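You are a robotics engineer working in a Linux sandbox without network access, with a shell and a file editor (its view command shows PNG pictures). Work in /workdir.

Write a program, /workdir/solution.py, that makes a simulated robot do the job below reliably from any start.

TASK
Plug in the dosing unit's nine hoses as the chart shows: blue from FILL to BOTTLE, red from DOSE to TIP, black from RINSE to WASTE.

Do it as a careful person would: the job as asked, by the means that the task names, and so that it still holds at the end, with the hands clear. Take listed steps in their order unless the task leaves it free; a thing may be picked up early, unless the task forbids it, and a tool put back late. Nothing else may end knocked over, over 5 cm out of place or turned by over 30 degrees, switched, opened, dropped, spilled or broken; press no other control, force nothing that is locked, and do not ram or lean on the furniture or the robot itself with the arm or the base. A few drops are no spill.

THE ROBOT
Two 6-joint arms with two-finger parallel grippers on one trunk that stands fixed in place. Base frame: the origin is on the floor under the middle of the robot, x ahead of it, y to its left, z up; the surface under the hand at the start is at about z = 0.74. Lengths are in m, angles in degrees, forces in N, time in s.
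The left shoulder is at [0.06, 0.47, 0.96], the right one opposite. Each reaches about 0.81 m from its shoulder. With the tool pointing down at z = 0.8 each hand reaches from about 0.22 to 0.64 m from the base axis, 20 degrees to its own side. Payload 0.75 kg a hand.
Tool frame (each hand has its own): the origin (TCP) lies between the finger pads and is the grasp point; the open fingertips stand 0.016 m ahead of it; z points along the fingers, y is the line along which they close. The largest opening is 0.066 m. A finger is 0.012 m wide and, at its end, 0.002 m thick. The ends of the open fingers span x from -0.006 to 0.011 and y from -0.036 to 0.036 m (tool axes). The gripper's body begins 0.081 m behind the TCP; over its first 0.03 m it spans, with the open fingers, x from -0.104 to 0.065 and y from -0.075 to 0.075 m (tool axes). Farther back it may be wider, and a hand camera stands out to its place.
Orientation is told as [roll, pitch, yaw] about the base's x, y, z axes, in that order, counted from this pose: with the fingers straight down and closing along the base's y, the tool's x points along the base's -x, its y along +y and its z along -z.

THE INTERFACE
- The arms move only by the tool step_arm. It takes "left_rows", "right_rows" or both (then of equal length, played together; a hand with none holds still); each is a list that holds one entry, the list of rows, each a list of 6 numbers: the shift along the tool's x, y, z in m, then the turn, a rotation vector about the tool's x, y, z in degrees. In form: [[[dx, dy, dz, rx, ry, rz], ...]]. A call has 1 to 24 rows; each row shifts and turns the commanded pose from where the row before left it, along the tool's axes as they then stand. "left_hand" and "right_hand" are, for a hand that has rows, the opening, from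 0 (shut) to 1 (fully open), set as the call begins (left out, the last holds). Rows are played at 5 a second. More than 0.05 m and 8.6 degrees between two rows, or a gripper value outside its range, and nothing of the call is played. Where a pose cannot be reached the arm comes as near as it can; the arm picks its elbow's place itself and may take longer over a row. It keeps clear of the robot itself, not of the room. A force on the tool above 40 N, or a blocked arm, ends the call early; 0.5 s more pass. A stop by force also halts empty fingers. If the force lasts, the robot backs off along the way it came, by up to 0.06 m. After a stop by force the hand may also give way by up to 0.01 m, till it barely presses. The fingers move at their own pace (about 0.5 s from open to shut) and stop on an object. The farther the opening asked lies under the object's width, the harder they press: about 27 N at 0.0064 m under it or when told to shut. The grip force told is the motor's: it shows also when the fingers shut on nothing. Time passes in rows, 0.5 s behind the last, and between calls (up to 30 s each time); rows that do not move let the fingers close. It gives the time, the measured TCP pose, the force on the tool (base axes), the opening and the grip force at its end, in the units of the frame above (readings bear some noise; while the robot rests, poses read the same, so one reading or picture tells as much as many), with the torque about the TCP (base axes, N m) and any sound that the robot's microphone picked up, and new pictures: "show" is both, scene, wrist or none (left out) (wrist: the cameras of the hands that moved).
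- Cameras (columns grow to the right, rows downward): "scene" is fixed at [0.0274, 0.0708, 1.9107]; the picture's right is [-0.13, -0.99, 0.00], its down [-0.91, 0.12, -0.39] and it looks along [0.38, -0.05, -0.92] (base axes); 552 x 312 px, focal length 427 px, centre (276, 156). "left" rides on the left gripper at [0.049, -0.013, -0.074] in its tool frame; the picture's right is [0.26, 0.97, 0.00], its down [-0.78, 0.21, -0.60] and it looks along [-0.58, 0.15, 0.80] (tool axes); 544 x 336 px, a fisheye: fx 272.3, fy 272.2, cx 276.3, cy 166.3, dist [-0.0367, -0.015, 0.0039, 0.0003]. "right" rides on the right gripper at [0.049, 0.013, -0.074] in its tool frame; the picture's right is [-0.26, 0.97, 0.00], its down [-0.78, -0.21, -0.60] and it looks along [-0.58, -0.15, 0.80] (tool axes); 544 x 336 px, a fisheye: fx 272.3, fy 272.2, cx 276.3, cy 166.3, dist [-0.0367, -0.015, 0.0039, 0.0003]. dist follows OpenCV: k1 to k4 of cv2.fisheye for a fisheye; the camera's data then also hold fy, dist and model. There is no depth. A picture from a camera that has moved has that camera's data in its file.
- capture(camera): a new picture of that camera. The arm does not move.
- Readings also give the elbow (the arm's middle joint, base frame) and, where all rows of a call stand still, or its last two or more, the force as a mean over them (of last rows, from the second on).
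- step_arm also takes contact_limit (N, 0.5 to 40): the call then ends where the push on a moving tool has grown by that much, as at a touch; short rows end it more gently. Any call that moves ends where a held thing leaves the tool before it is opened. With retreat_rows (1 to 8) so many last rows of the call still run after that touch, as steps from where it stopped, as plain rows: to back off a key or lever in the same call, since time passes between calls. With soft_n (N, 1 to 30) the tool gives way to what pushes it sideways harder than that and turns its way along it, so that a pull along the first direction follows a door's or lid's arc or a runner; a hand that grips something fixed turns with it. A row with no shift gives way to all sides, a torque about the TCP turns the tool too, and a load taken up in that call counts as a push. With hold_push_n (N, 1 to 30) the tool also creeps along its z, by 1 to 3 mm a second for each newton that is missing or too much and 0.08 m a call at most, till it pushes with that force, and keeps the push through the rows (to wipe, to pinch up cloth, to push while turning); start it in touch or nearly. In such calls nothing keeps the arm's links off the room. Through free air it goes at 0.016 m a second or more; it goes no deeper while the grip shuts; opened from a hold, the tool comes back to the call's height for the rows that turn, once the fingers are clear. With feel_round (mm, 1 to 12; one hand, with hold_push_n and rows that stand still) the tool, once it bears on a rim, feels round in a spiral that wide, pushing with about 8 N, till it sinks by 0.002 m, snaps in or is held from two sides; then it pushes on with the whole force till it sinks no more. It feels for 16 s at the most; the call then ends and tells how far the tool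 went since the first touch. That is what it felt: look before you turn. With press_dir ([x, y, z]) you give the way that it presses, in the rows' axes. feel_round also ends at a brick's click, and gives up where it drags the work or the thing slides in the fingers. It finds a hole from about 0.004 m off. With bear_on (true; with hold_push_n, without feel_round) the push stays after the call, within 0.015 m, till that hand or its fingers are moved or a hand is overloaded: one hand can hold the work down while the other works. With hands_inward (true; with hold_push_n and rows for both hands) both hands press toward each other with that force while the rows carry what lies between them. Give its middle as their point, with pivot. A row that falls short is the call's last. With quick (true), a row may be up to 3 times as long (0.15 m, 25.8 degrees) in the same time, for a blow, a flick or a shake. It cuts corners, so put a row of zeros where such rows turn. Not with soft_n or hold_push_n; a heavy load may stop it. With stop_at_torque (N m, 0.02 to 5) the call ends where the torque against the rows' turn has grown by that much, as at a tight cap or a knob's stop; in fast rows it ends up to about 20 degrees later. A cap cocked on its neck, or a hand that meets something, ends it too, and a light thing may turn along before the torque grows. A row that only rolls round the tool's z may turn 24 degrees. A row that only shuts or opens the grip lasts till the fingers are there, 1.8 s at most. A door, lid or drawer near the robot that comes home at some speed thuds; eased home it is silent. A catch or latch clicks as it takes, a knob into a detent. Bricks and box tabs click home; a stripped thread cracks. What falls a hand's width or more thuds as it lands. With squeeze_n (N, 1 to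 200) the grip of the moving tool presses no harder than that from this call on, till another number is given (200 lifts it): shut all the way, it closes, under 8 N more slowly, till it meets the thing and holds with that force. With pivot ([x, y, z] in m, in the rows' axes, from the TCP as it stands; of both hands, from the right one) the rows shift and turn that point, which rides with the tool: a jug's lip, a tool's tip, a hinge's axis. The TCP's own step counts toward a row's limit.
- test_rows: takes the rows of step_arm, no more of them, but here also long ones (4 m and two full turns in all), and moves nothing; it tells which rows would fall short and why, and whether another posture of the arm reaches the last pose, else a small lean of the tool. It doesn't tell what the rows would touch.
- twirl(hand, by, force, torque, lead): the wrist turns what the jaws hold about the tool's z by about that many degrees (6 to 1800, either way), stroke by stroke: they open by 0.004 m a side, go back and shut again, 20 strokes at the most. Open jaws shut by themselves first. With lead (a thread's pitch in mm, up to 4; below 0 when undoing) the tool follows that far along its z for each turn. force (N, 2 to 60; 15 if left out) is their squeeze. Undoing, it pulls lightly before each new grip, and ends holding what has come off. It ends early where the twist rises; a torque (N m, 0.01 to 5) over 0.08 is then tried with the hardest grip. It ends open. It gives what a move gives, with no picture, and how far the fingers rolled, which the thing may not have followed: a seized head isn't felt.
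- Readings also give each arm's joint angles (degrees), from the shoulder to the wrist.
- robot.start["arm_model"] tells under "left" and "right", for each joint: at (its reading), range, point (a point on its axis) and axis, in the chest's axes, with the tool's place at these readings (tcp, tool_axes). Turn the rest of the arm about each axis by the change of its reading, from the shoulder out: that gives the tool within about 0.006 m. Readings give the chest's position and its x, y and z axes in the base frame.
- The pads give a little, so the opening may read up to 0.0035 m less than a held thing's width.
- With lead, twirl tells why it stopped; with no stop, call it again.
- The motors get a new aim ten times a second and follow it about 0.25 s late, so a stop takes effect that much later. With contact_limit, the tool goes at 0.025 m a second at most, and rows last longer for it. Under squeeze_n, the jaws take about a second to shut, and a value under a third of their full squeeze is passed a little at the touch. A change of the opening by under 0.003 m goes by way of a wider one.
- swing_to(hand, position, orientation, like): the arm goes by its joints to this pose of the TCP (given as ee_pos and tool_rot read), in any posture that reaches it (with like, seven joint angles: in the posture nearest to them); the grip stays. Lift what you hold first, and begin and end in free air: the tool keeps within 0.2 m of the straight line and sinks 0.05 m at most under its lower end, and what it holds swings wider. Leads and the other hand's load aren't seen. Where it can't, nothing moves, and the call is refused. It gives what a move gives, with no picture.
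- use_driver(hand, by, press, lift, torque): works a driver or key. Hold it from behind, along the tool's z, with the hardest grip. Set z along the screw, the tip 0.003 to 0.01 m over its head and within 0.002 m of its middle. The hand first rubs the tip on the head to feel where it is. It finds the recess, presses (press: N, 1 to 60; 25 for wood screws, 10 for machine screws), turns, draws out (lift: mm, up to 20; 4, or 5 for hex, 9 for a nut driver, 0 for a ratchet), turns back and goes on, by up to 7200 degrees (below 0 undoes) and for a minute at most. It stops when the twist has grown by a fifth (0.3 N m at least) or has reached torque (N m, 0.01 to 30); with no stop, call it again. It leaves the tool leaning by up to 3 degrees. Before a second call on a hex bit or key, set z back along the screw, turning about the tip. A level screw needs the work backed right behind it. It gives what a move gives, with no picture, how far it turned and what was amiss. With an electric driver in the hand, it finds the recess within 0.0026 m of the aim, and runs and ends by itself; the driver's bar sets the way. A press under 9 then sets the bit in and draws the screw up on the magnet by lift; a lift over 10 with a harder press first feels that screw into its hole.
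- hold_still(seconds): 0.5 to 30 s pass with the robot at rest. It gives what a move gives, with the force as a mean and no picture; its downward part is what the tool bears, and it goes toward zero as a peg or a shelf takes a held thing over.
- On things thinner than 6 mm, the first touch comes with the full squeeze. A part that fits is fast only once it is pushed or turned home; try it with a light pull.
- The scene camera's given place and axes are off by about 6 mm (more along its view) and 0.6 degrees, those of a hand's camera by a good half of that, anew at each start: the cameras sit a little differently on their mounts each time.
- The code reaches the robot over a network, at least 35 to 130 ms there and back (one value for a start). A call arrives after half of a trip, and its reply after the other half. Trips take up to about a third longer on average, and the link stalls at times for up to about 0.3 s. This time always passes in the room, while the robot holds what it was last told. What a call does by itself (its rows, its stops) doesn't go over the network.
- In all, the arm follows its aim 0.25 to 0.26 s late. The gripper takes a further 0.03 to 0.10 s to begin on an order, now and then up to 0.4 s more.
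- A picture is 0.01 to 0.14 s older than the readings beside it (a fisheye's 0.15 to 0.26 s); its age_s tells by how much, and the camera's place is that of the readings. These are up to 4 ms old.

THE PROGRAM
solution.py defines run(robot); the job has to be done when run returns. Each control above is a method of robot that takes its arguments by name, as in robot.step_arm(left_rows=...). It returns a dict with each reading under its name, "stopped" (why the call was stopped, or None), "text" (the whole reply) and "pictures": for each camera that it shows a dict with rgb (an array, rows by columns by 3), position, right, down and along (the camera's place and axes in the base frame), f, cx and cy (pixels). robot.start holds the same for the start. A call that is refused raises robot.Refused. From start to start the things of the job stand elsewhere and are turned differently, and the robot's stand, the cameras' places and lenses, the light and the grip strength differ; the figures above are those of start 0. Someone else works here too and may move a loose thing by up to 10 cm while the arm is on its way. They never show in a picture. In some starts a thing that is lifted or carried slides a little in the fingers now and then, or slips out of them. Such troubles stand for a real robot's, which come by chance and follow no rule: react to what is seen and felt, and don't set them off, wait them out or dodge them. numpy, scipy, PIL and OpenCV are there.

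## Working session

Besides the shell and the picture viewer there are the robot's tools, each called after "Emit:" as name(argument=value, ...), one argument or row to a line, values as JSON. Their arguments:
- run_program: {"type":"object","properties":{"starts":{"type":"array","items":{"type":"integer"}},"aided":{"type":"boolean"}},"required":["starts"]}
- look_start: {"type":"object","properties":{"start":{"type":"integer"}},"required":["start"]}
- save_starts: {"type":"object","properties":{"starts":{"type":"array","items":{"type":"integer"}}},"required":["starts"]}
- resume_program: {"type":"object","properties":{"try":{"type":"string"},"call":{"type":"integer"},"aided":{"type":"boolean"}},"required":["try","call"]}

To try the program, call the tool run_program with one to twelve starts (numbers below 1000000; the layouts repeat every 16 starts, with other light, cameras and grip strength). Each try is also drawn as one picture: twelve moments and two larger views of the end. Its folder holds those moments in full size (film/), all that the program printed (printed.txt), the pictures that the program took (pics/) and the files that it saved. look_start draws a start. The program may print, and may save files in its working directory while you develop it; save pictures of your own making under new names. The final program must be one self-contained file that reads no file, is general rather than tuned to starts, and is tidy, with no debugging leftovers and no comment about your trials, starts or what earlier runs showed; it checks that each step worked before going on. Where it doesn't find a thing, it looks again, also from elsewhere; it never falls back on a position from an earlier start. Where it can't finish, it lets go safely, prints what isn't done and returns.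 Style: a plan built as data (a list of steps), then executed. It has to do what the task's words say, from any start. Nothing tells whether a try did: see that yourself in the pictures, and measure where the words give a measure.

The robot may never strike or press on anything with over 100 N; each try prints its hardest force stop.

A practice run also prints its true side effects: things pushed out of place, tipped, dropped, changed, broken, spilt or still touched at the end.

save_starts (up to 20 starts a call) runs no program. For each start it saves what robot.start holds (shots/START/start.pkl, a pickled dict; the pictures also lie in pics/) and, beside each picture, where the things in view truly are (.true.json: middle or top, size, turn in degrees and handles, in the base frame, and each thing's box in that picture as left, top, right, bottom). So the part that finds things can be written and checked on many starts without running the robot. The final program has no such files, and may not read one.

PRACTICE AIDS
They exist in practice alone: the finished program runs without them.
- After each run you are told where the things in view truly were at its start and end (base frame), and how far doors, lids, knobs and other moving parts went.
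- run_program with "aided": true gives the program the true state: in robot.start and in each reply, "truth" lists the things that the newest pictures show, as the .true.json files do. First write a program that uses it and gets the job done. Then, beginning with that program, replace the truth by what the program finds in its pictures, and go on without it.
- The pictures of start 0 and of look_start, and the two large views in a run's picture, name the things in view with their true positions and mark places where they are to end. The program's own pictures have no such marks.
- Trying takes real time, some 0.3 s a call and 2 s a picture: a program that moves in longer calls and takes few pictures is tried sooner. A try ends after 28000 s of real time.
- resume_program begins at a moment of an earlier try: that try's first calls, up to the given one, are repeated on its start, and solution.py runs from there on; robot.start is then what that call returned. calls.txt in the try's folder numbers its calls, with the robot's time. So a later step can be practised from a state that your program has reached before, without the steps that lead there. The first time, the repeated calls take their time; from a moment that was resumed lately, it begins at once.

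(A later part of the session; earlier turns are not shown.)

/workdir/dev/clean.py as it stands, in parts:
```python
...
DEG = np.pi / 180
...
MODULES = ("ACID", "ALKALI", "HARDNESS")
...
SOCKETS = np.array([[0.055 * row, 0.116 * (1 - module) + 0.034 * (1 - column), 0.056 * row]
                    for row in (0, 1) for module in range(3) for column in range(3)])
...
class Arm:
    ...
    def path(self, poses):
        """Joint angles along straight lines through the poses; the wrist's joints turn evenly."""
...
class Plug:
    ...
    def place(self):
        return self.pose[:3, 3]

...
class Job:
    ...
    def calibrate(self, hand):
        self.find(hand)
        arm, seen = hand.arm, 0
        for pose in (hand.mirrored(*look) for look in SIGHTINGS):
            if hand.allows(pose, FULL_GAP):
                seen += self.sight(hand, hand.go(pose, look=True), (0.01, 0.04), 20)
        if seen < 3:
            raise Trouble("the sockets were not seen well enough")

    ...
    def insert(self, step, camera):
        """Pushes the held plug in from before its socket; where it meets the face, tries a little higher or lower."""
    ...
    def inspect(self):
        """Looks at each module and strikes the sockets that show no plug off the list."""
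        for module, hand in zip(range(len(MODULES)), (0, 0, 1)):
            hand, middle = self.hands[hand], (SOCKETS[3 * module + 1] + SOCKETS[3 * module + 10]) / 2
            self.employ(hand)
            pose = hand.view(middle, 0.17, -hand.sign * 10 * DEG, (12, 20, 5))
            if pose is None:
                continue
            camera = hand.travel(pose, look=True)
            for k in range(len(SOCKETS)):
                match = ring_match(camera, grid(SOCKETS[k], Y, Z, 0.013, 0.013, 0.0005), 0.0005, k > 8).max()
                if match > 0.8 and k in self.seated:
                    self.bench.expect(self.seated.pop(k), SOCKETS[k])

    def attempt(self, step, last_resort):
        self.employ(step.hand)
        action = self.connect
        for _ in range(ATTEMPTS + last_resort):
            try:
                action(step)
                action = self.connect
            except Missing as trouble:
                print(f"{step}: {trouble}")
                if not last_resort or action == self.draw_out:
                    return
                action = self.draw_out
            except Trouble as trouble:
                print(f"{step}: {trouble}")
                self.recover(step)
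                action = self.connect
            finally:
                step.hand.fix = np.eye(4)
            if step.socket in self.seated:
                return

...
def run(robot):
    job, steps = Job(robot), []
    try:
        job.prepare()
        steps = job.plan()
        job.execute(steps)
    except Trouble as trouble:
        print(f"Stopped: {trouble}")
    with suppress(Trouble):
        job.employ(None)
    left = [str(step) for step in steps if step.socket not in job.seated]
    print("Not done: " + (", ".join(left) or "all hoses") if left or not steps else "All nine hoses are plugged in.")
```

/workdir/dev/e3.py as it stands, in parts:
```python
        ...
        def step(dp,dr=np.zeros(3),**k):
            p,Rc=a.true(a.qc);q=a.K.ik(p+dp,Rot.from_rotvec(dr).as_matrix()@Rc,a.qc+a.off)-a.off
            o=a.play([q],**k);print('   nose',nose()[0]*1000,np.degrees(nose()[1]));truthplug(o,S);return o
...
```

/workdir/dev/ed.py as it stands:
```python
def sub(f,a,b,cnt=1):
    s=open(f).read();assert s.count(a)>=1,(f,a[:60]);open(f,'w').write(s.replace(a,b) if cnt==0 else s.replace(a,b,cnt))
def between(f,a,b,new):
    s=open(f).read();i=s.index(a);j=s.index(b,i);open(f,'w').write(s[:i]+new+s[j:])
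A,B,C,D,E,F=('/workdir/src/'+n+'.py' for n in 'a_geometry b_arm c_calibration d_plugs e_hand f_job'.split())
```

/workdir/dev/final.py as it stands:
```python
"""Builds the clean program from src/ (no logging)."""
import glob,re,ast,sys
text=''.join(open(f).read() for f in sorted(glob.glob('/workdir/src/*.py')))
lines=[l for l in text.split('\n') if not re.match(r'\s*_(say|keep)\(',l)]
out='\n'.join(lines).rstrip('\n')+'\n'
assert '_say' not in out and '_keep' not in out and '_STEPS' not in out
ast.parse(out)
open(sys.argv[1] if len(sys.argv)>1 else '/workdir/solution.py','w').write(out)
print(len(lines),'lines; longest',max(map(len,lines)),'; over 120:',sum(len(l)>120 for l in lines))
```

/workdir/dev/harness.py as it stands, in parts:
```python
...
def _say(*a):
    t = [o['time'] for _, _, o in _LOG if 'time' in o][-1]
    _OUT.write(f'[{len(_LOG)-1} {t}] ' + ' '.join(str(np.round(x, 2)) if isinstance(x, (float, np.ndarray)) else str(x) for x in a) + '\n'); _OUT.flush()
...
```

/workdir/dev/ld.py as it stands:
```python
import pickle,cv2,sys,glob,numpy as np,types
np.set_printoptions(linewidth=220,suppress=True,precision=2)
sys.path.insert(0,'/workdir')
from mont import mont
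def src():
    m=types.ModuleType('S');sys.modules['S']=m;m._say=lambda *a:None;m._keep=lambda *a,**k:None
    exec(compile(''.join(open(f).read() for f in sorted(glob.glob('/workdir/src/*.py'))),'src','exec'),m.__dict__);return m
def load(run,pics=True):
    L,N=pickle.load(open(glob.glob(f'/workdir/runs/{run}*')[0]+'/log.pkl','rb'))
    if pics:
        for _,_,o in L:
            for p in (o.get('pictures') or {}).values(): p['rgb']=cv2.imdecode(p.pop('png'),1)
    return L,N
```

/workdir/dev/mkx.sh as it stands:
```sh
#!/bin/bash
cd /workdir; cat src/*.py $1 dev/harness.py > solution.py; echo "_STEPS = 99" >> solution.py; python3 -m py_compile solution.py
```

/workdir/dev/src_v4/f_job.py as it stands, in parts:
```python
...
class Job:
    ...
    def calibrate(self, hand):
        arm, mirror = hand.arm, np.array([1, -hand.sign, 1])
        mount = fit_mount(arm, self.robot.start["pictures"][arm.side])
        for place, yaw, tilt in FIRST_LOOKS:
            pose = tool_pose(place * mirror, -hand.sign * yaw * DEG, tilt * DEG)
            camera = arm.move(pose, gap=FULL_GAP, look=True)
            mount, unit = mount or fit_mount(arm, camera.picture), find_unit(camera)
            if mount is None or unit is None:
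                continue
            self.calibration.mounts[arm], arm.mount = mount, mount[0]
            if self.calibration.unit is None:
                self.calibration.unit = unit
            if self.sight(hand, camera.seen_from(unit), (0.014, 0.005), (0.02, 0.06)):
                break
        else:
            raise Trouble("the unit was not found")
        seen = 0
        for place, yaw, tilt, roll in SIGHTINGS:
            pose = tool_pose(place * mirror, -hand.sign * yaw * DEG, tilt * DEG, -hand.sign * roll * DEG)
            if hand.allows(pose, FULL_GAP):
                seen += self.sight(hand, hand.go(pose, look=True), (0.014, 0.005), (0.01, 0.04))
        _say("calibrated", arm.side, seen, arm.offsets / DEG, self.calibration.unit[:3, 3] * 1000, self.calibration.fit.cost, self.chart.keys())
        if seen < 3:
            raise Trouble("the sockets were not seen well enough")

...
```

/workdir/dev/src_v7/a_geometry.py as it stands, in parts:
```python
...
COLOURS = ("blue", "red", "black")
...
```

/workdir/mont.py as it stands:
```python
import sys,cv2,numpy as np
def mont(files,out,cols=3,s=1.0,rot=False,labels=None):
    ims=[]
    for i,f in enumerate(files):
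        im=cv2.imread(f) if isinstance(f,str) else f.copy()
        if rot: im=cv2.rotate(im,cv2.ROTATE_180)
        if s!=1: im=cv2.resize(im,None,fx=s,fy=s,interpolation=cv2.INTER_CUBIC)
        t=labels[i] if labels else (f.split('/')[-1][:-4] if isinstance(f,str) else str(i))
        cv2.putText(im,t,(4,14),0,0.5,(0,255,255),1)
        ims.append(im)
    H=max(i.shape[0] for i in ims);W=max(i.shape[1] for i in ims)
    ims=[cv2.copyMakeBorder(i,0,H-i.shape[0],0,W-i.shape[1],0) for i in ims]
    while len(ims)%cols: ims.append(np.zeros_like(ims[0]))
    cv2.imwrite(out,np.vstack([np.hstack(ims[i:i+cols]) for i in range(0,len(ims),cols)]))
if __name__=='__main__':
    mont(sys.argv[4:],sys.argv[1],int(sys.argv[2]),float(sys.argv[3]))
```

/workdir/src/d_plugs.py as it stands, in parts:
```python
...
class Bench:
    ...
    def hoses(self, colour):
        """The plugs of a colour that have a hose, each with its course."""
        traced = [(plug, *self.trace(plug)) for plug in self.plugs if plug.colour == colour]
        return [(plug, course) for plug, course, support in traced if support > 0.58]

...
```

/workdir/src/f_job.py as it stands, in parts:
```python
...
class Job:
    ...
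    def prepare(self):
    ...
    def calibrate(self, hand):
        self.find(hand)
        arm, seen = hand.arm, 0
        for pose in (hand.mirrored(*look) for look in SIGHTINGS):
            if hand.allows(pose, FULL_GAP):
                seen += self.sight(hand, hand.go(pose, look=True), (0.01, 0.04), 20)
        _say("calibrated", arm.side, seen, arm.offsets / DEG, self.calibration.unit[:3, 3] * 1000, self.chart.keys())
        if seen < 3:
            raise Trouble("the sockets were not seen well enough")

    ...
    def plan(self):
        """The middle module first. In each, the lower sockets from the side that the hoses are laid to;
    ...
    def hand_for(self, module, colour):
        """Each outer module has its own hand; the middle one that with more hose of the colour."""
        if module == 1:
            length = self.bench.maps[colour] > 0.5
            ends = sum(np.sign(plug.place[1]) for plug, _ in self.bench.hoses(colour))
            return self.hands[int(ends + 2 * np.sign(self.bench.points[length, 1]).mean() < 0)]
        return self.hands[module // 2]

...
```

```bash
cd /workdir && python3 - <<'EOF'
import sys; sys.path.insert(0,'dev')
from ed import *
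sub(F,'''        arm, seen = hand.arm, 0
''','''        seen = 0
''')
sub(F,'''_say("calibrated", arm.side, seen, arm.offsets / DEG''','''_say("calibrated", hand.arm.side, seen, hand.arm.offsets / DEG''')
sub(F,'''        for module, hand in zip(range(len(MODULES)), (0, 0, 1)):
            hand, middle = self.hands[hand], (SOCKETS[3 * module + 1] + SOCKETS[3 * module + 10]) / 2
''','''        for module in range(len(MODULES)):
            hand, middle = self.hands[module // 2], (SOCKETS[3 * module + 1] + SOCKETS[3 * module + 10]) / 2
''')
sub(F,'''    def attempt(self, step, last_resort):
''','''    def attempt(self, step, last_resort):
        """Tries a step a few times. As a last resort, a hose that lies badly is first moved to a better place."""
''')
sub(F,'''    left = [str(step) for step in steps if step.socket not in job.seated]
    print("Not done: " + (", ".join(left) or "all hoses") if left or not steps else "All nine hoses are plugged in.")
''','''    undone = [str(step) for step in steps if step.socket not in job.seated] if steps else ["all hoses"]
    print("Not done: " + ", ".join(undone) if undone else "All nine hoses are plugged in.")
''')
EOF
python3 dev/names.py; python3 dev/final.py; python3 -m py_compile solution.py && cp solution.py dev/clean.py && rm -rf dev/src_v8 && cp -r src dev/src_v8; md5sum solution.py
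```

```text
undefined {} {}
unused ['run']
1822 lines; longest 120 ; over 120: 0
22e72e03556f7b549e9d5feb20c47aba  solution.py
```

Emit:
run_program(
  starts=[20000,31009,42002,53011,64004,75014,86008,97001,108011,119005,130014,141007],
)

```text
start 20000: the program ran to its end; ended at 1137 s after 669 calls; force stops 0; side effects: none; picture: runs/030_start20000/film.png
truly, at the start (base frame, m): blue hose middle [0.473, 0.152, 0.743]; blue hose plug middle [0.358, 0.118, 0.746], turned -178.0 degrees; blue hose plug middle [0.588, 0.186, 0.746], turned -144.0 degrees; blue hose middle [0.475, -0.378, 0.743]; blue hose plug middle [0.358, -0.349, 0.746], turned 132.0 degrees; blue hose plug middle [0.589, -0.415, 0.746], turned 164.0 degrees; blue hose middle [0.488, 0.309, 0.744]; blue hose plug middle [0.37, 0.285, 0.746], turned -137.0 degrees; blue hose plug middle [0.607, 0.322, 0.746], turned 175.0 degrees; red hose middle [0.355, -0.51, 0.743]; red hose plug middle [0.236, -0.531, 0.746], turned -177.0 degrees; red hose plug middle [0.473, -0.49, 0.746], turned -159.0 degrees; red hose middle [0.493, 0.313, 0.743]; red hose plug middle [0.396, 0.384, 0.746], turned 147.0 degrees; red hose plug middle [0.587, 0.239, 0.746], turned 164.0 degrees; red hose middle [0.457, -0.31, 0.743]
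truly, at the end (base frame, m): blue hose middle [0.382, -0.028, 0.794]; blue hose plug middle [0.413, -0.041, 0.775], turned 117.0 degrees; blue hose plug middle [0.468, -0.04, 0.832], turned -89.0 degrees; blue hose middle [0.381, -0.196, 0.804]; blue hose plug middle [0.468, -0.157, 0.831], turned -92.0 degrees; blue hose plug middle [0.413, -0.225, 0.776], turned 48.0 degrees; blue hose middle [0.38, 0.07, 0.795]; blue hose plug middle [0.468, 0.075, 0.831], turned -119.0 degrees; blue hose plug middle [0.413, 0.041, 0.776], turned -88.0 degrees; red hose middle [0.381, -0.206, 0.804]; red hose plug middle [0.468, -0.191, 0.832], turned -102.0 degrees; red hose plug middle [0.413, -0.191, 0.776], turned -6.0 degrees; red hose middle [0.383, 0.073, 0.801]; red hose plug middle [0.468, 0.041, 0.831], turned 92.0 degrees; red hose plug middle [0.413, 0.075, 0.775], turned -23.0 degrees; red hose middle [0.381, -0.104, 0.803]
All nine hoses are plugged in.

start 31009: the program ran to its end; ended at 1053 s after 649 calls; force stops 0; side effects: none; picture: runs/030_start31009/film.png
truly, at the start (base frame, m): blue hose middle [0.352, 0.137, 0.743]; blue hose plug middle [0.233, 0.118, 0.746], turned 174.0 degrees; blue hose plug middle [0.471, 0.155, 0.746], turned -152.0 degrees; blue hose middle [0.495, -0.36, 0.743]; blue hose plug middle [0.378, -0.335, 0.746], turned 153.0 degrees; blue hose plug middle [0.613, -0.386, 0.746], turned -173.0 degrees; blue hose middle [0.49, 0.366, 0.743]; blue hose plug middle [0.371, 0.35, 0.746], turned 173.0 degrees; blue hose plug middle [0.609, 0.382, 0.746], turned -153.0 degrees; red hose middle [0.437, -0.487, 0.743]; red hose plug middle [0.317, -0.489, 0.746], turned 174.0 degrees; red hose plug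 middle [0.557, -0.485, 0.746], turned -168.0 degrees; red hose middle [0.367, 0.28, 0.743]; red hose plug middle [0.247, 0.288, 0.746], turned 170.0 degrees; red hose plug middle [0.487, 0.273, 0.746], turned -173.0 degrees; red hose middle [0.405, -0.303, 0.743]
truly, at the end (base frame, m): blue hose middle [0.38, 0.069, 0.796]; blue hose plug middle [0.468, 0.075, 0.832], turned 91.0 degrees; blue hose plug middle [0.413, 0.041, 0.775], turned 75.0 degrees; blue hose middle [0.385, -0.202, 0.811]; blue hose plug middle [0.413, -0.225, 0.776], turned -75.0 degrees; blue hose plug middle [0.468, -0.157, 0.831], turned 87.0 degrees; blue hose middle [0.384, -0.027, 0.793]; blue hose plug middle [0.413, -0.041, 0.776], turned 103.0 degrees; blue hose plug middle [0.468, -0.041, 0.832], turned -90.0 degrees; red hose middle [0.381, -0.104, 0.807]; red hose plug middle [0.468, -0.075, 0.832], turned 86.0 degrees; red hose plug middle [0.413, -0.109, 0.776], turned 90.0 degrees; red hose middle [0.383, 0.071, 0.804]; red hose plug middle [0.413, 0.075, 0.775], turned -158.0 degrees; red hose plug middle [0.468, 0.041, 0.832], turned -88.0 degrees; red hose middle [0.381, -0.205, 0.796]
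All nine hoses are plugged in.

start 42002: the program ran to its end; ended at 1047 s after 660 calls; force stops 0; side effects: none; picture: runs/030_start42002/film.png
truly, at the start (base frame, m): blue hose middle [0.376, 0.152, 0.743]; blue hose plug middle [0.255, 0.158, 0.746], turned 162.0 degrees; blue hose plug middle [0.496, 0.145, 0.746], turned -164.0 degrees; blue hose middle [0.456, -0.309, 0.743]; blue hose plug middle [0.34, -0.279, 0.746], turned 151.0 degrees; blue hose plug middle [0.573, -0.339, 0.746], turned -175.0 degrees; blue hose middle [0.451, 0.316, 0.743]; blue hose plug middle [0.332, 0.296, 0.746], turned 6.0 degrees; blue hose plug middle [0.569, 0.334, 0.746], turned -57.0 degrees; red hose middle [0.481, -0.544, 0.743]; red hose plug middle [0.364, -0.516, 0.746], turned 160.0 degrees; red hose plug middle [0.598, -0.572, 0.746], turned 177.0 degrees; red hose middle [0.476, 0.212, 0.746]; red hose plug middle [0.387, 0.291, 0.747], turned 55.0 degrees; red hose plug middle [0.583, 0.161, 0.746], turned -156.0 degrees; red hose middle [0.47, -0.355, 0.743]
truly, at the end (base frame, m): blue hose middle [0.381, 0.07, 0.795]; blue hose plug middle [0.413, 0.041, 0.776], turned 66.0 degrees; blue hose plug middle [0.468, 0.075, 0.832], turned -90.0 degrees; blue hose middle [0.384, -0.199, 0.807]; blue hose plug middle [0.413, -0.225, 0.776], turned -95.0 degrees; blue hose plug middle [0.468, -0.157, 0.832], turned 88.0 degrees; blue hose middle [0.382, -0.029, 0.796]; blue hose plug middle [0.413, -0.041, 0.776], turned 94.0 degrees; blue hose plug middle [0.468, -0.041, 0.832], turned -88.0 degrees; red hose middle [0.381, -0.201, 0.795]; red hose plug middle [0.413, -0.191, 0.776], turned 175.0 degrees; red hose plug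 middle [0.468, -0.191, 0.832], turned 89.0 degrees; red hose middle [0.387, 0.075, 0.801]; red hose plug middle [0.413, 0.075, 0.776], turned 94.0 degrees; red hose plug middle [0.468, 0.041, 0.832], turned -90.0 degrees; red hose middle [0.38, -0.103, 0.804]
All nine hoses are plugged in.

start 53011: the program ran to its end; ended at 1057 s after 644 calls; force stops 0; side effects: none; picture: runs/030_start53011/film.png
truly, at the start (base frame, m): blue hose middle [0.461, 0.146, 0.743]; blue hose plug middle [0.348, 0.106, 0.746], turned -175.0 degrees; blue hose plug middle [0.575, 0.186, 0.746], turned -141.0 degrees; blue hose middle [0.472, -0.358, 0.743]; blue hose plug middle [0.353, -0.345, 0.746], turned 140.0 degrees; blue hose plug middle [0.59, -0.378, 0.746], turned -164.0 degrees; blue hose middle [0.373, 0.296, 0.743]; blue hose plug middle [0.254, 0.282, 0.746], turned 172.0 degrees; blue hose plug middle [0.493, 0.308, 0.746], turned -155.0 degrees; red hose middle [0.407, -0.508, 0.743]; red hose plug middle [0.289, -0.485, 0.746], turned 162.0 degrees; red hose plug middle [0.525, -0.531, 0.746], turned 180.0 degrees; red hose middle [0.348, 0.255, 0.743]; red hose plug middle [0.228, 0.245, 0.746], turned 178.0 degrees; red hose plug middle [0.468, 0.265, 0.746], turned -164.0 degrees; red hose middle [0.404, -0.327, 0.743]
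truly, at the end (base frame, m): blue hose middle [0.382, -0.028, 0.796]; blue hose plug middle [0.413, -0.041, 0.776], turned 101.0 degrees; blue hose plug middle [0.468, -0.041, 0.832], turned -90.0 degrees; blue hose middle [0.381, -0.196, 0.804]; blue hose plug middle [0.413, -0.225, 0.776], turned -91.0 degrees; blue hose plug middle [0.468, -0.157, 0.832], turned 84.0 degrees; blue hose middle [0.38, 0.07, 0.797]; blue hose plug middle [0.413, 0.041, 0.775], turned 137.0 degrees; blue hose plug middle [0.468, 0.075, 0.832], turned -80.0 degrees; red hose middle [0.382, -0.208, 0.802]; red hose plug middle [0.468, -0.191, 0.832], turned -92.0 degrees; red hose plug middle [0.413, -0.191, 0.776], turned 15.0 degrees; red hose middle [0.382, 0.07, 0.801]; red hose plug middle [0.468, 0.041, 0.831], turned 94.0 degrees; red hose plug middle [0.413, 0.075, 0.775], turned -14.0 degrees; red hose middle [0.381, -0.104, 0.802]
All nine hoses are plugged in.

start 64004: the program ran to its end; ended at 1050 s after 668 calls; force stops 0; side effects: none; picture: runs/030_start64004/film.png
truly, at the start (base frame, m): blue hose middle [0.465, 0.165, 0.743]; blue hose plug middle [0.345, 0.158, 0.746], turned 169.0 degrees; blue hose plug middle [0.585, 0.172, 0.746], turned -157.0 degrees; blue hose middle [0.402, -0.352, 0.743]; blue hose plug middle [0.281, -0.352, 0.746], turned 166.0 degrees; blue hose plug middle [0.522, -0.351, 0.746], turned -161.0 degrees; blue hose middle [0.443, 0.356, 0.743]; blue hose plug middle [0.326, 0.327, 0.746], turned 180.0 degrees; blue hose plug middle [0.559, 0.386, 0.746], turned -147.0 degrees; red hose middle [0.475, -0.486, 0.745]; red hose plug middle [0.359, -0.458, 0.746], turned 179.0 degrees; red hose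 middle [0.432, 0.259, 0.743]; red hose plug middle [0.313, 0.24, 0.746], turned -177.0 degrees; red hose plug middle [0.55, 0.278, 0.746], turned -160.0 degrees; red hose middle [0.52, -0.33, 0.743]; red hose plug middle [0.4, -0.328, 0.746], turned 172.0 degrees
truly, at the end (base frame, m): blue hose middle [0.382, -0.029, 0.793]; blue hose plug middle [0.413, -0.041, 0.776], turned 105.0 degrees; blue hose plug middle [0.468, -0.041, 0.831], turned -86.0 degrees; blue hose middle [0.381, -0.195, 0.804]; blue hose plug middle [0.468, -0.157, 0.832], turned -90.0 degrees; blue hose plug middle [0.413, -0.225, 0.776], turned 18.0 degrees; blue hose middle [0.38, 0.071, 0.796]; blue hose plug middle [0.413, 0.041, 0.775], turned -176.0 degrees; blue hose plug middle [0.468, 0.075, 0.832], turned -89.0 degrees; red hose middle [0.381, -0.207, 0.805]; red hose plug middle [0.468, -0.191, 0.832], turned -85.0 degrees; red hose plug middle [0.413, -0.191, 0.776], turned -1.0 degrees; red hose middle [0.384, 0.073, 0.802]; red hose plug middle [0.468, 0.041, 0.831], turned 93.0 degrees; red hose plug middle [0.413, 0.075, 0.775], turned -34.0 degrees; red hose middle [0.382, -0.104, 0.804]
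All nine hoses are plugged in.

start 75014: the program ran to its end; ended at 1076 s after 693 calls; force stops 0; side effects: none; picture: runs/030_start75014/film.png
truly, at the start (base frame, m): blue hose middle [0.513, 0.155, 0.743]; blue hose plug middle [0.394, 0.138, 0.746], turned 173.0 degrees; blue hose plug middle [0.633, 0.171, 0.746], turned -153.0 degrees; blue hose middle [0.509, -0.379, 0.743]; blue hose plug middle [0.39, -0.366, 0.746], turned 159.0 degrees; blue hose plug middle [0.629, -0.393, 0.746], turned -167.0 degrees; blue hose middle [0.554, 0.25, 0.745]; blue hose plug middle [0.434, 0.252, 0.746], turned 177.0 degrees; blue hose plug middle [0.674, 0.256, 0.746], turned -151.0 degrees; red hose middle [0.526, -0.535, 0.743]; red hose plug middle [0.406, -0.529, 0.746], turned 171.0 degrees; red hose plug middle [0.646, -0.541, 0.746], turned -172.0 degrees; red hose middle [0.399, 0.283, 0.743]; red hose plug middle [0.284, 0.246, 0.746], turned -122.0 degrees; red hose plug middle [0.514, 0.317, 0.746], turned -102.0 degrees; red hose middle [0.454, -0.253, 0.743]
truly, at the end (base frame, m): blue hose middle [0.431, -0.029, 0.795]; blue hose plug middle [0.463, -0.041, 0.775], turned 100.0 degrees; blue hose plug middle [0.518, -0.041, 0.831], turned -83.0 degrees; blue hose middle [0.435, -0.201, 0.808]; blue hose plug middle [0.518, -0.157, 0.832], turned -92.0 degrees; blue hose plug middle [0.463, -0.225, 0.776], turned -86.0 degrees; blue hose middle [0.43, 0.071, 0.795]; blue hose plug middle [0.463, 0.041, 0.775], turned 154.0 degrees; blue hose plug middle [0.518, 0.075, 0.831], turned -33.0 degrees; red hose middle [0.431, -0.201, 0.794]; red hose plug middle [0.463, -0.191, 0.776], turned -107.0 degrees; red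 hose plug middle [0.518, -0.191, 0.831], turned 85.0 degrees; red hose middle [0.433, 0.071, 0.8]; red hose plug middle [0.518, 0.041, 0.831], turned 94.0 degrees; red hose plug middle [0.463, 0.075, 0.775], turned 1.0 degrees; red hose middle [0.431, -0.104, 0.803]
All nine hoses are plugged in.

start 86008: the program ran to its end; ended at 1016 s after 641 calls; force stops 0; side effects: none; picture: runs/030_start86008/film.png
truly, at the start (base frame, m): blue hose middle [0.486, 0.142, 0.743]; blue hose plug middle [0.371, 0.107, 0.746], turned -177.0 degrees; blue hose plug middle [0.601, 0.178, 0.746], turned -144.0 degrees; blue hose middle [0.467, -0.274, 0.743]; blue hose plug middle [0.351, -0.244, 0.746], turned 151.0 degrees; blue hose plug middle [0.583, -0.305, 0.746], turned -176.0 degrees; blue hose middle [0.496, 0.334, 0.743]; blue hose plug middle [0.376, 0.344, 0.746], turned 161.0 degrees; blue hose plug middle [0.616, 0.324, 0.746], turned -166.0 degrees; red hose middle [0.49, -0.406, 0.745]; red hose plug middle [0.381, -0.359, 0.747], turned 149.0 degrees; red hose plug middle [0.608, -0.424, 0.746], turned 108.0 degrees; red hose middle [0.423, 0.278, 0.743]; red hose plug middle [0.303, 0.275, 0.746], turned 175.0 degrees; red hose plug middle [0.543, 0.281, 0.746], turned -168.0 degrees; red hose middle [0.496, -0.342, 0.743]
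truly, at the end (base frame, m): blue hose middle [0.38, 0.07, 0.796]; blue hose plug middle [0.468, 0.075, 0.832], turned 90.0 degrees; blue hose plug middle [0.413, 0.041, 0.776], turned 88.0 degrees; blue hose middle [0.384, -0.199, 0.808]; blue hose plug middle [0.413, -0.225, 0.775], turned 95.0 degrees; blue hose plug middle [0.468, -0.157, 0.832], turned 89.0 degrees; blue hose middle [0.381, -0.03, 0.796]; blue hose plug middle [0.468, -0.041, 0.832], turned 93.0 degrees; blue hose plug middle [0.413, -0.041, 0.776], turned -84.0 degrees; red hose middle [0.38, -0.203, 0.799]; red hose plug middle [0.413, -0.191, 0.775], turned -144.0 degrees; red hose plug middle [0.468, -0.191, 0.832], turned 77.0 degrees; red hose middle [0.383, 0.071, 0.802]; red hose plug middle [0.468, 0.041, 0.831], turned 93.0 degrees; red hose plug middle [0.413, 0.075, 0.776], turned -58.0 degrees; red hose middle [0.382, -0.105, 0.802]
All nine hoses are plugged in.

start 97001: the program ran to its end; ended at 1125 s after 658 calls; force stops 0; side effects: none; picture: runs/030_start97001/film.png
truly, at the start (base frame, m): blue hose middle [0.43, 0.101, 0.743]; blue hose plug middle [0.311, 0.081, 0.746], turned 175.0 degrees; blue hose plug middle [0.548, 0.121, 0.746], turned -151.0 degrees; blue hose middle [0.389, -0.411, 0.743]; blue hose plug middle [0.269, -0.417, 0.746], turned 168.0 degrees; blue hose plug middle [0.509, -0.405, 0.746], turned -158.0 degrees; blue hose middle [0.411, 0.28, 0.743]; blue hose plug middle [0.293, 0.307, 0.746], turned 152.0 degrees; blue hose plug middle [0.528, 0.253, 0.746], turned -174.0 degrees; red hose middle [0.406, -0.529, 0.743]; red hose plug middle [0.286, -0.531, 0.746], turned -179.0 degrees; red hose plug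 middle [0.526, -0.526, 0.746], turned -178.0 degrees; red hose middle [0.511, 0.102, 0.743]; red hose plug middle [0.393, 0.078, 0.746], turned -175.0 degrees; red hose plug middle [0.629, 0.126, 0.746], turned -158.0 degrees; red hose middle [0.406, -0.334, 0.743]
truly, at the end (base frame, m): blue hose middle [0.38, 0.02, 0.796]; blue hose plug middle [0.468, 0.025, 0.832], turned 91.0 degrees; blue hose plug middle [0.413, -0.009, 0.776], turned 89.0 degrees; blue hose middle [0.384, -0.246, 0.816]; blue hose plug middle [0.413, -0.275, 0.776], turned -19.0 degrees; blue hose plug middle [0.468, -0.207, 0.832], turned 89.0 degrees; blue hose middle [0.381, -0.08, 0.795]; blue hose plug middle [0.468, -0.091, 0.831], turned 94.0 degrees; blue hose plug middle [0.413, -0.091, 0.775], turned -85.0 degrees; red hose middle [0.384, -0.156, 0.801]; red hose plug middle [0.468, -0.125, 0.832], turned -92.0 degrees; red hose plug middle [0.413, -0.159, 0.776], turned -71.0 degrees; red hose middle [0.383, 0.022, 0.804]; red hose plug middle [0.413, 0.025, 0.775], turned 103.0 degrees; red hose plug middle [0.468, -0.009, 0.832], turned -86.0 degrees; red hose middle [0.381, -0.252, 0.794]
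All nine hoses are plugged in.

start 108011: the program ran to its end; ended at 1273 s after 706 calls; force stops 0; side effects: none; picture: runs/030_start108011/film.png
truly, at the start (base frame, m): blue hose middle [0.465, 0.13, 0.743]; blue hose plug middle [0.353, 0.085, 0.746], turned -173.0 degrees; blue hose plug middle [0.576, 0.175, 0.746], turned -139.0 degrees; blue hose middle [0.383, -0.327, 0.745]; blue hose plug middle [0.264, -0.34, 0.746], turned -127.0 degrees; blue hose plug middle [0.496, -0.29, 0.747], turned -154.0 degrees; blue hose middle [0.502, 0.343, 0.743]; blue hose plug middle [0.382, 0.335, 0.746], turned 169.0 degrees; blue hose plug middle [0.622, 0.351, 0.746], turned -157.0 degrees; red hose middle [0.461, -0.486, 0.744]; red hose plug middle [0.341, -0.487, 0.747], turned -179.0 degrees; red hose plug middle [0.581, -0.485, 0.746], turned 72.0 degrees; red hose middle [0.351, 0.273, 0.743]; red hose plug middle [0.231, 0.287, 0.746], turned 167.0 degrees; red hose plug middle [0.47, 0.26, 0.746], turned -176.0 degrees; red hose middle [0.476, -0.308, 0.743]
truly, at the end (base frame, m): blue hose middle [0.381, 0.066, 0.793]; blue hose plug middle [0.468, 0.075, 0.832], turned -109.0 degrees; blue hose plug middle [0.413, 0.041, 0.776], turned -87.0 degrees; blue hose middle [0.381, -0.196, 0.803]; blue hose plug middle [0.413, -0.225, 0.776], turned -109.0 degrees; blue hose plug middle [0.468, -0.158, 0.831], turned 87.0 degrees; blue hose middle [0.382, -0.029, 0.795]; blue hose plug middle [0.413, -0.041, 0.776], turned 99.0 degrees; blue hose plug middle [0.468, -0.041, 0.832], turned -86.0 degrees; red hose middle [0.383, -0.104, 0.803]; red hose plug middle [0.468, -0.075, 0.832], turned -90.0 degrees; red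 hose plug middle [0.413, -0.109, 0.776], turned -3.0 degrees; red hose middle [0.388, 0.077, 0.807]; red hose plug middle [0.468, 0.041, 0.832], turned 90.0 degrees; red hose plug middle [0.412, 0.074, 0.776], turned 91.0 degrees; red hose middle [0.381, -0.207, 0.803]
blue hose into ACID BOTTLE: the fingers did not get round the plug
blue hose into ACID BOTTLE: no blue plug lies where it can be taken
blue hose into ACID BOTTLE: no blue plug lies where it can be taken
All nine hoses are plugged in.

start 119005: the program ran to its end; ended at 1511 s after 700 calls; force stops 0; side effects: none; picture: runs/030_start119005/film.png
truly, at the start (base frame, m): blue hose middle [0.353, 0.16, 0.743]; blue hose plug middle [0.234, 0.172, 0.746], turned 160.0 degrees; blue hose plug middle [0.473, 0.148, 0.746], turned -166.0 degrees; blue hose middle [0.482, -0.306, 0.743]; blue hose plug middle [0.367, -0.271, 0.746], turned 149.0 degrees; blue hose plug middle [0.597, -0.342, 0.746], turned -178.0 degrees; blue hose middle [0.411, 0.337, 0.743]; blue hose plug middle [0.294, 0.365, 0.746], turned 152.0 degrees; blue hose plug middle [0.527, 0.308, 0.746], turned -175.0 degrees; red hose middle [0.448, -0.535, 0.743]; red hose plug middle [0.34, -0.482, 0.746], turned 147.0 degrees; red hose middle [0.385, 0.292, 0.743]; red hose plug middle [0.267, 0.317, 0.746], turned 162.0 degrees; red hose plug middle [0.503, 0.268, 0.746], turned 179.0 degrees; red hose middle [0.41, -0.32, 0.743]; red hose plug middle [0.294, -0.289, 0.746], turned 159.0 degrees
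truly, at the end (base frame, m): blue hose middle [0.382, 0.069, 0.791]; blue hose plug middle [0.413, 0.041, 0.776], turned 119.0 degrees; blue hose plug middle [0.468, 0.075, 0.831], turned -86.0 degrees; blue hose middle [0.38, -0.055, 0.798]; blue hose plug middle [0.468, -0.041, 0.831], turned -173.0 degrees; blue hose plug middle [0.413, -0.041, 0.775], turned 28.0 degrees; blue hose middle [0.411, 0.337, 0.743]; blue hose plug middle [0.294, 0.365, 0.746], turned 152.0 degrees; blue hose plug middle [0.527, 0.308, 0.746], turned -175.0 degrees; red hose middle [0.38, -0.204, 0.799]; red hose plug middle [0.413, -0.191, 0.776], turned -132.0 degrees; red hose plug middle [0.468, -0.191, 0.832], turned 89.0 degrees; red hose middle [0.386, 0.076, 0.805]; red hose plug middle [0.468, 0.041, 0.832], turned 92.0 degrees; red hose plug middle [0.413, 0.075, 0.776], turned -18.0 degrees; red hose middle [0.383, -0.105, 0.803]
blue hose into HARDNESS BOTTLE: no blue plug lies where it can be taken
blue hose into HARDNESS BOTTLE: no blue plug lies where it can be taken
blue hose into HARDNESS BOTTLE: no blue hose lies where it can be taken
blue hose into HARDNESS BOTTLE: no blue plug lies where it can be taken
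blue hose into HARDNESS BOTTLE: no blue plug lies where it can be taken
blue hose into HARDNESS BOTTLE: no blue hose lies where it can be taken
blue hose into HARDNESS BOTTLE: no blue plug lies where it can be taken
blue hose into HARDNESS BOTTLE: no blue plug lies where it can be taken
blue hose into HARDNESS BOTTLE: no blue hose lies where it can be taken
blue hose into HARDNESS BOTTLE: no blue plug lies where it can be taken
blue hose into HARDNESS BOTTLE: no blue plug lies where it can be taken
blue hose into HARDNESS BOTTLE: no blue hose lies where it can be taken
Not done: blue hose into HARDNESS BOTTLE, blue hose into HARDNESS FILL

start 130014: the program ran to its end; ended at 1148 s after 671 calls; force stops 0; side effects: none; picture: runs/030_start130014/film.png
truly, at the start (base frame, m): blue hose middle [0.539, 0.157, 0.743]; blue hose plug middle [0.419, 0.144, 0.746], turned 151.0 degrees; blue hose plug middle [0.659, 0.163, 0.746], turned -129.0 degrees; blue hose middle [0.506, -0.424, 0.743]; blue hose plug middle [0.395, -0.379, 0.746], turned 130.0 degrees; blue hose plug middle [0.618, -0.469, 0.746], turned 163.0 degrees; blue hose middle [0.481, 0.349, 0.743]; blue hose plug middle [0.361, 0.348, 0.746], turned 166.0 degrees; blue hose plug middle [0.601, 0.35, 0.746], turned -160.0 degrees; red hose middle [0.515, -0.541, 0.743]; red hose plug middle [0.396, -0.526, 0.746], turned 167.0 degrees; red hose plug middle [0.635, -0.556, 0.746], turned -176.0 degrees; red hose middle [0.461, 0.237, 0.743]; red hose plug middle [0.341, 0.238, 0.746], turned 173.0 degrees; red hose plug middle [0.581, 0.234, 0.746], turned -170.0 degrees; red hose middle [0.393, -0.263, 0.743]
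truly, at the end (base frame, m): blue hose middle [0.381, 0.068, 0.793]; blue hose plug middle [0.413, 0.041, 0.776], turned -119.0 degrees; blue hose plug middle [0.468, 0.075, 0.831], turned -89.0 degrees; blue hose middle [0.385, -0.201, 0.804]; blue hose plug middle [0.413, -0.225, 0.775], turned -93.0 degrees; blue hose plug middle [0.468, -0.157, 0.831], turned 33.0 degrees; blue hose middle [0.381, -0.029, 0.795]; blue hose plug middle [0.413, -0.041, 0.776], turned 94.0 degrees; blue hose plug middle [0.468, -0.041, 0.832], turned -84.0 degrees; red hose middle [0.381, -0.202, 0.796]; red hose plug middle [0.413, -0.191, 0.776], turned -96.0 degrees; red hose plug middle [0.468, -0.191, 0.832], turned 90.0 degrees; red hose middle [0.385, 0.075, 0.809]; red hose plug middle [0.468, 0.041, 0.832], turned 90.0 degrees; red hose plug middle [0.413, 0.075, 0.776], turned 146.0 degrees; red hose middle [0.382, -0.105, 0.8]
blue hose into ACID BOTTLE: no blue plug lies where it can be taken
blue hose into ACID BOTTLE: no blue plug lies where it can be taken
All nine hoses are plugged in.

start 141007: the program ran to its end; ended at 1286 s after 723 calls; force stops 0; side effects: none; picture: runs/030_start141007/film.png
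truly, at the start (base frame, m): blue hose middle [0.435, 0.127, 0.745]; blue hose plug middle [0.315, 0.126, 0.746], turned 85.0 degrees; blue hose plug middle [0.555, 0.115, 0.747], turned 170.0 degrees; blue hose middle [0.509, -0.316, 0.743]; blue hose plug middle [0.41, -0.249, 0.746], turned -142.0 degrees; blue hose plug middle [0.613, -0.377, 0.746], turned 151.0 degrees; blue hose middle [0.368, 0.305, 0.743]; blue hose plug middle [0.247, 0.305, 0.746], turned 165.0 degrees; blue hose plug middle [0.488, 0.304, 0.746], turned -161.0 degrees; red hose middle [0.526, -0.53, 0.743]; red hose plug middle [0.417, -0.58, 0.746], turned -142.0 degrees; red hose plug middle [0.634, -0.478, 0.746], turned -123.0 degrees; red hose middle [0.51, 0.138, 0.743]; red hose plug middle [0.396, 0.102, 0.746], turned -100.0 degrees; red hose plug middle [0.619, 0.187, 0.746], turned -144.0 degrees; red hose middle [0.417, -0.294, 0.744]
truly, at the end (base frame, m): blue hose middle [0.38, 0.071, 0.795]; blue hose plug middle [0.413, 0.041, 0.776], turned -137.0 degrees; blue hose plug middle [0.468, 0.075, 0.831], turned -79.0 degrees; blue hose middle [0.381, -0.196, 0.803]; blue hose plug middle [0.468, -0.157, 0.831], turned -93.0 degrees; blue hose plug middle [0.413, -0.225, 0.776], turned 82.0 degrees; blue hose middle [0.381, -0.03, 0.795]; blue hose plug middle [0.468, -0.041, 0.832], turned 95.0 degrees; blue hose plug middle [0.413, -0.041, 0.775], turned -81.0 degrees; red hose middle [0.382, -0.207, 0.803]; red hose plug middle [0.468, -0.191, 0.832], turned -90.0 degrees; red hose plug middle [0.413, -0.191, 0.776], turned -44.0 degrees; red hose middle [0.384, 0.073, 0.805]; red hose plug middle [0.468, 0.041, 0.831], turned 91.0 degrees; red hose plug middle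 [0.413, 0.075, 0.776], turned 90.0 degrees; red hose middle [0.381, -0.103, 0.804]
red hose into ACID DOSE: no red plug lies where it can be taken
red hose into ACID DOSE: no red plug lies where it can be taken
All nine hoses are plugged in.
```

```bash
cd /workdir && ls runs/030_start119005/pics | grep png | head -32 | tr '\n' ' '; python3 - <<'EOF'
import sys,glob,cv2,numpy as np,re
from mont import mont
f=sorted(glob.glob('runs/030_start119005/pics/*.png'))
f=[p for p in f if 8<=int(p.split('/')[-1].split('_')[0])<=45]
print([p.split('/')[-1] for p in f])
mont(f[:24],'v/a.png',4,0.62)
EOF
```

```text
000_left.png 000_right.png 000_scene.png 003_left.png 005_left.png 006_left.png 008_left.png 009_left.png 011_left.png 012_left.png 014_left.png 015_left.png 017_left.png 018_left.png 020_left.png 023_right.png 024_right.png 026_right.png 027_right.png 029_right.png 030_right.png 032_right.png 033_right.png 035_right.png 036_right.png 038_right.png 039_right.png 042_right.png 044_right.png 055_right.png 061_right.png 062_right.png ['008_left.png', '009_left.png', '011_left.png', '012_left.png', '014_left.png', '015_left.png', '017_left.png', '018_left.png', '020_left.png', '023_right.png', '024_right.png', '026_right.png', '027_right.png', '029_right.png', '030_right.png', '032_right.png', '033_right.png', '035_right.png', '036_right.png', '038_right.png', '039_right.png', '042_right.png', '044_right.png']
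```

View /workdir/v/a.png

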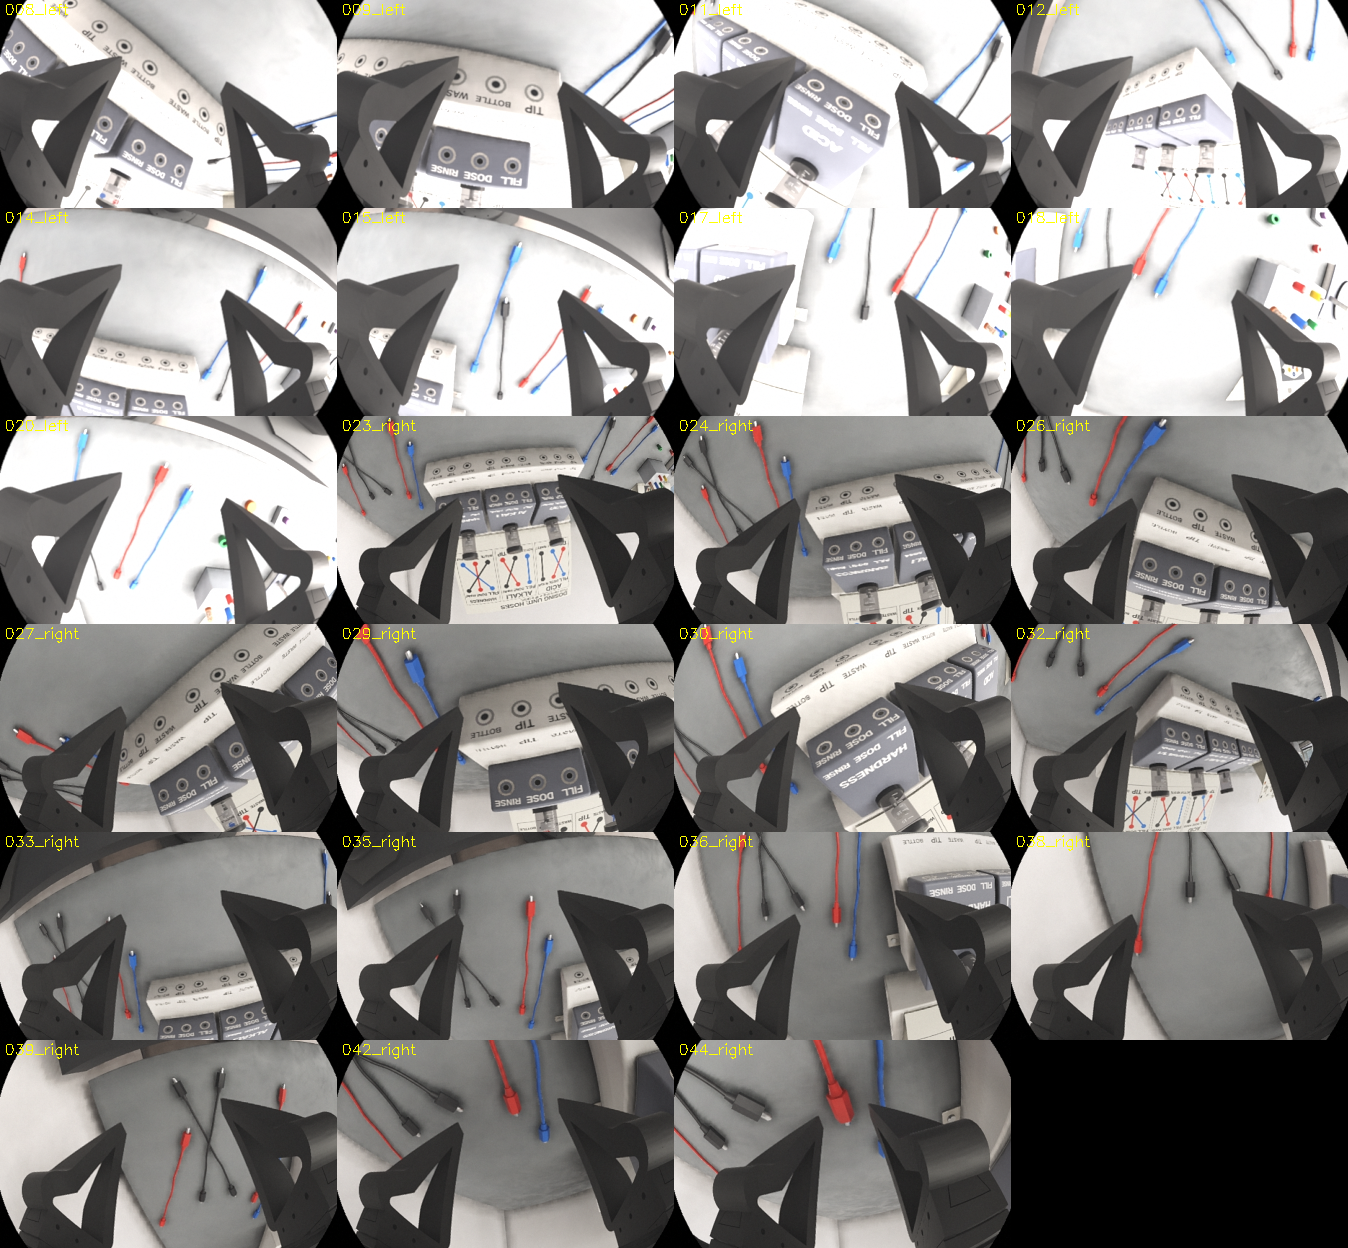

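View /workdir/runs/030_start119005/film.png

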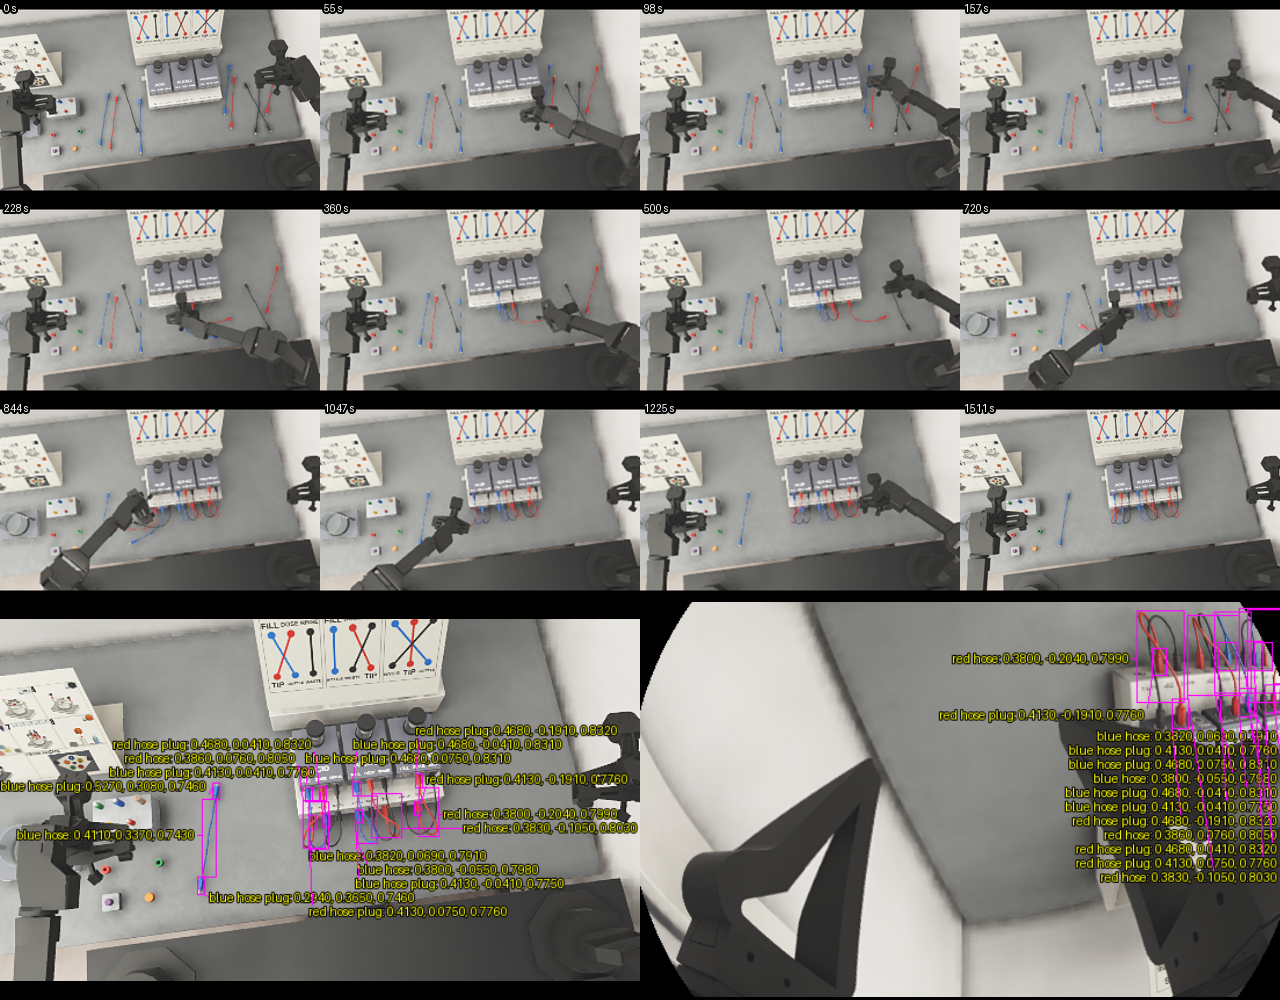

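```bash
cd /workdir && cat > dev/x10.py <<'EOF'


def run(robot):
    job = Job(robot)
    job.prepare()
    _say("plan", [(s.socket, s.colour, s.hand.arm.side[0]) for s in job.plan()], [(p.colour, round(float(p.place[1]), 2)) for c in COLOURS for p, _ in job.bench.hoses(c)])
    print([(c, job.hand_for(1, c).arm.side) for c in COLOURS])
EOF
dev/mkx.sh dev/x10.py; cat dev/state.py; cat t26.py
```

```text
from ld import *
import re
def job_at(S,run,upto,side):
    """A Job with the bench replayed up to a call."""
    L,N=load(run)
    class R: start=L[0][2]
    job=S.Job(R); dbg=open(glob.glob(f'/workdir/runs/{run}*')[0]+'/dbg.txt').read()
    hand=job.hands[side=='right']
    last=[(c,k) for kind,c,k in N if kind=='look' and c<=upto and k['side']==side][-1]
    lead=[(c,k) for kind,c,k in N if kind=='lead' and c==last[0]][-1][1]
    hand.arm.note(L[last[0]][2]); hand.arm.offsets=lead['q']-hand.arm.reading
    job.calibration.unit=hand.arm.pose()@np.linalg.inv(last[1]['tool'])
    hand.arm.mount=np.linalg.inv(last[1]['tool'])@last[1]['pose']
    for kind,c,k in N:
        if kind=='look' and c<=upto: job.bench.update(S.Camera(dict(L[c][2]['pictures'][k['side']]),k['pose']),k['tool'],0.066,k['seated'])
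    return job,hand,L,N
import sys,time;sys.path.insert(0,'dev')
from ld import *
S=src()
def drawbench(b,path=None):
    im=np.dstack([b.maps['blue'],b.maps['black']*0.8,b.maps['red']])*200+40*b.seen['black'][...,None];im=np.uint8(im.clip(0,255)).copy()
    for p in b.plugs:
        a,c=np.int32(b.cells(S.carried(p.pose,[[0,0,0],[.03,0,0]])));cv2.arrowedLine(im,tuple(map(int,a)),tuple(map(int,c)),(255,255,255),1)
    im=np.ascontiguousarray(im[::-1,::-1])
    for p in b.plugs:
        a=np.int32(b.cells(p.place));cv2.putText(im,'%d'%(p.score*100),(im.shape[1]-int(a[0])+5,im.shape[0]-int(a[1])),0,.4,(0,255,255))
    return im
if __name__=='__main__':
    ims=[];lab=[]
    for arg in sys.argv[1:]:
        run,*upto=arg.split(':');upto=list(map(int,upto))
        L,N=load(run);b=S.Bench();t=time.time()
        for kind,c,k in N:
            if kind=='look':
                while upto and c>upto[0]: ims.append(drawbench(b));lab.append(f'{run} {upto.pop(0)}')
                if not upto: break
                b.update(S.Camera(dict(L[c][2]['pictures'][k['side']]),k['pose']),k['tool'],0.066,k['seated'])
        if upto: ims.append(drawbench(b));lab.append(f'{run} end')
        print(time.time()-t)
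    mont(ims,'v/a.png',2,1,labels=lab)
```

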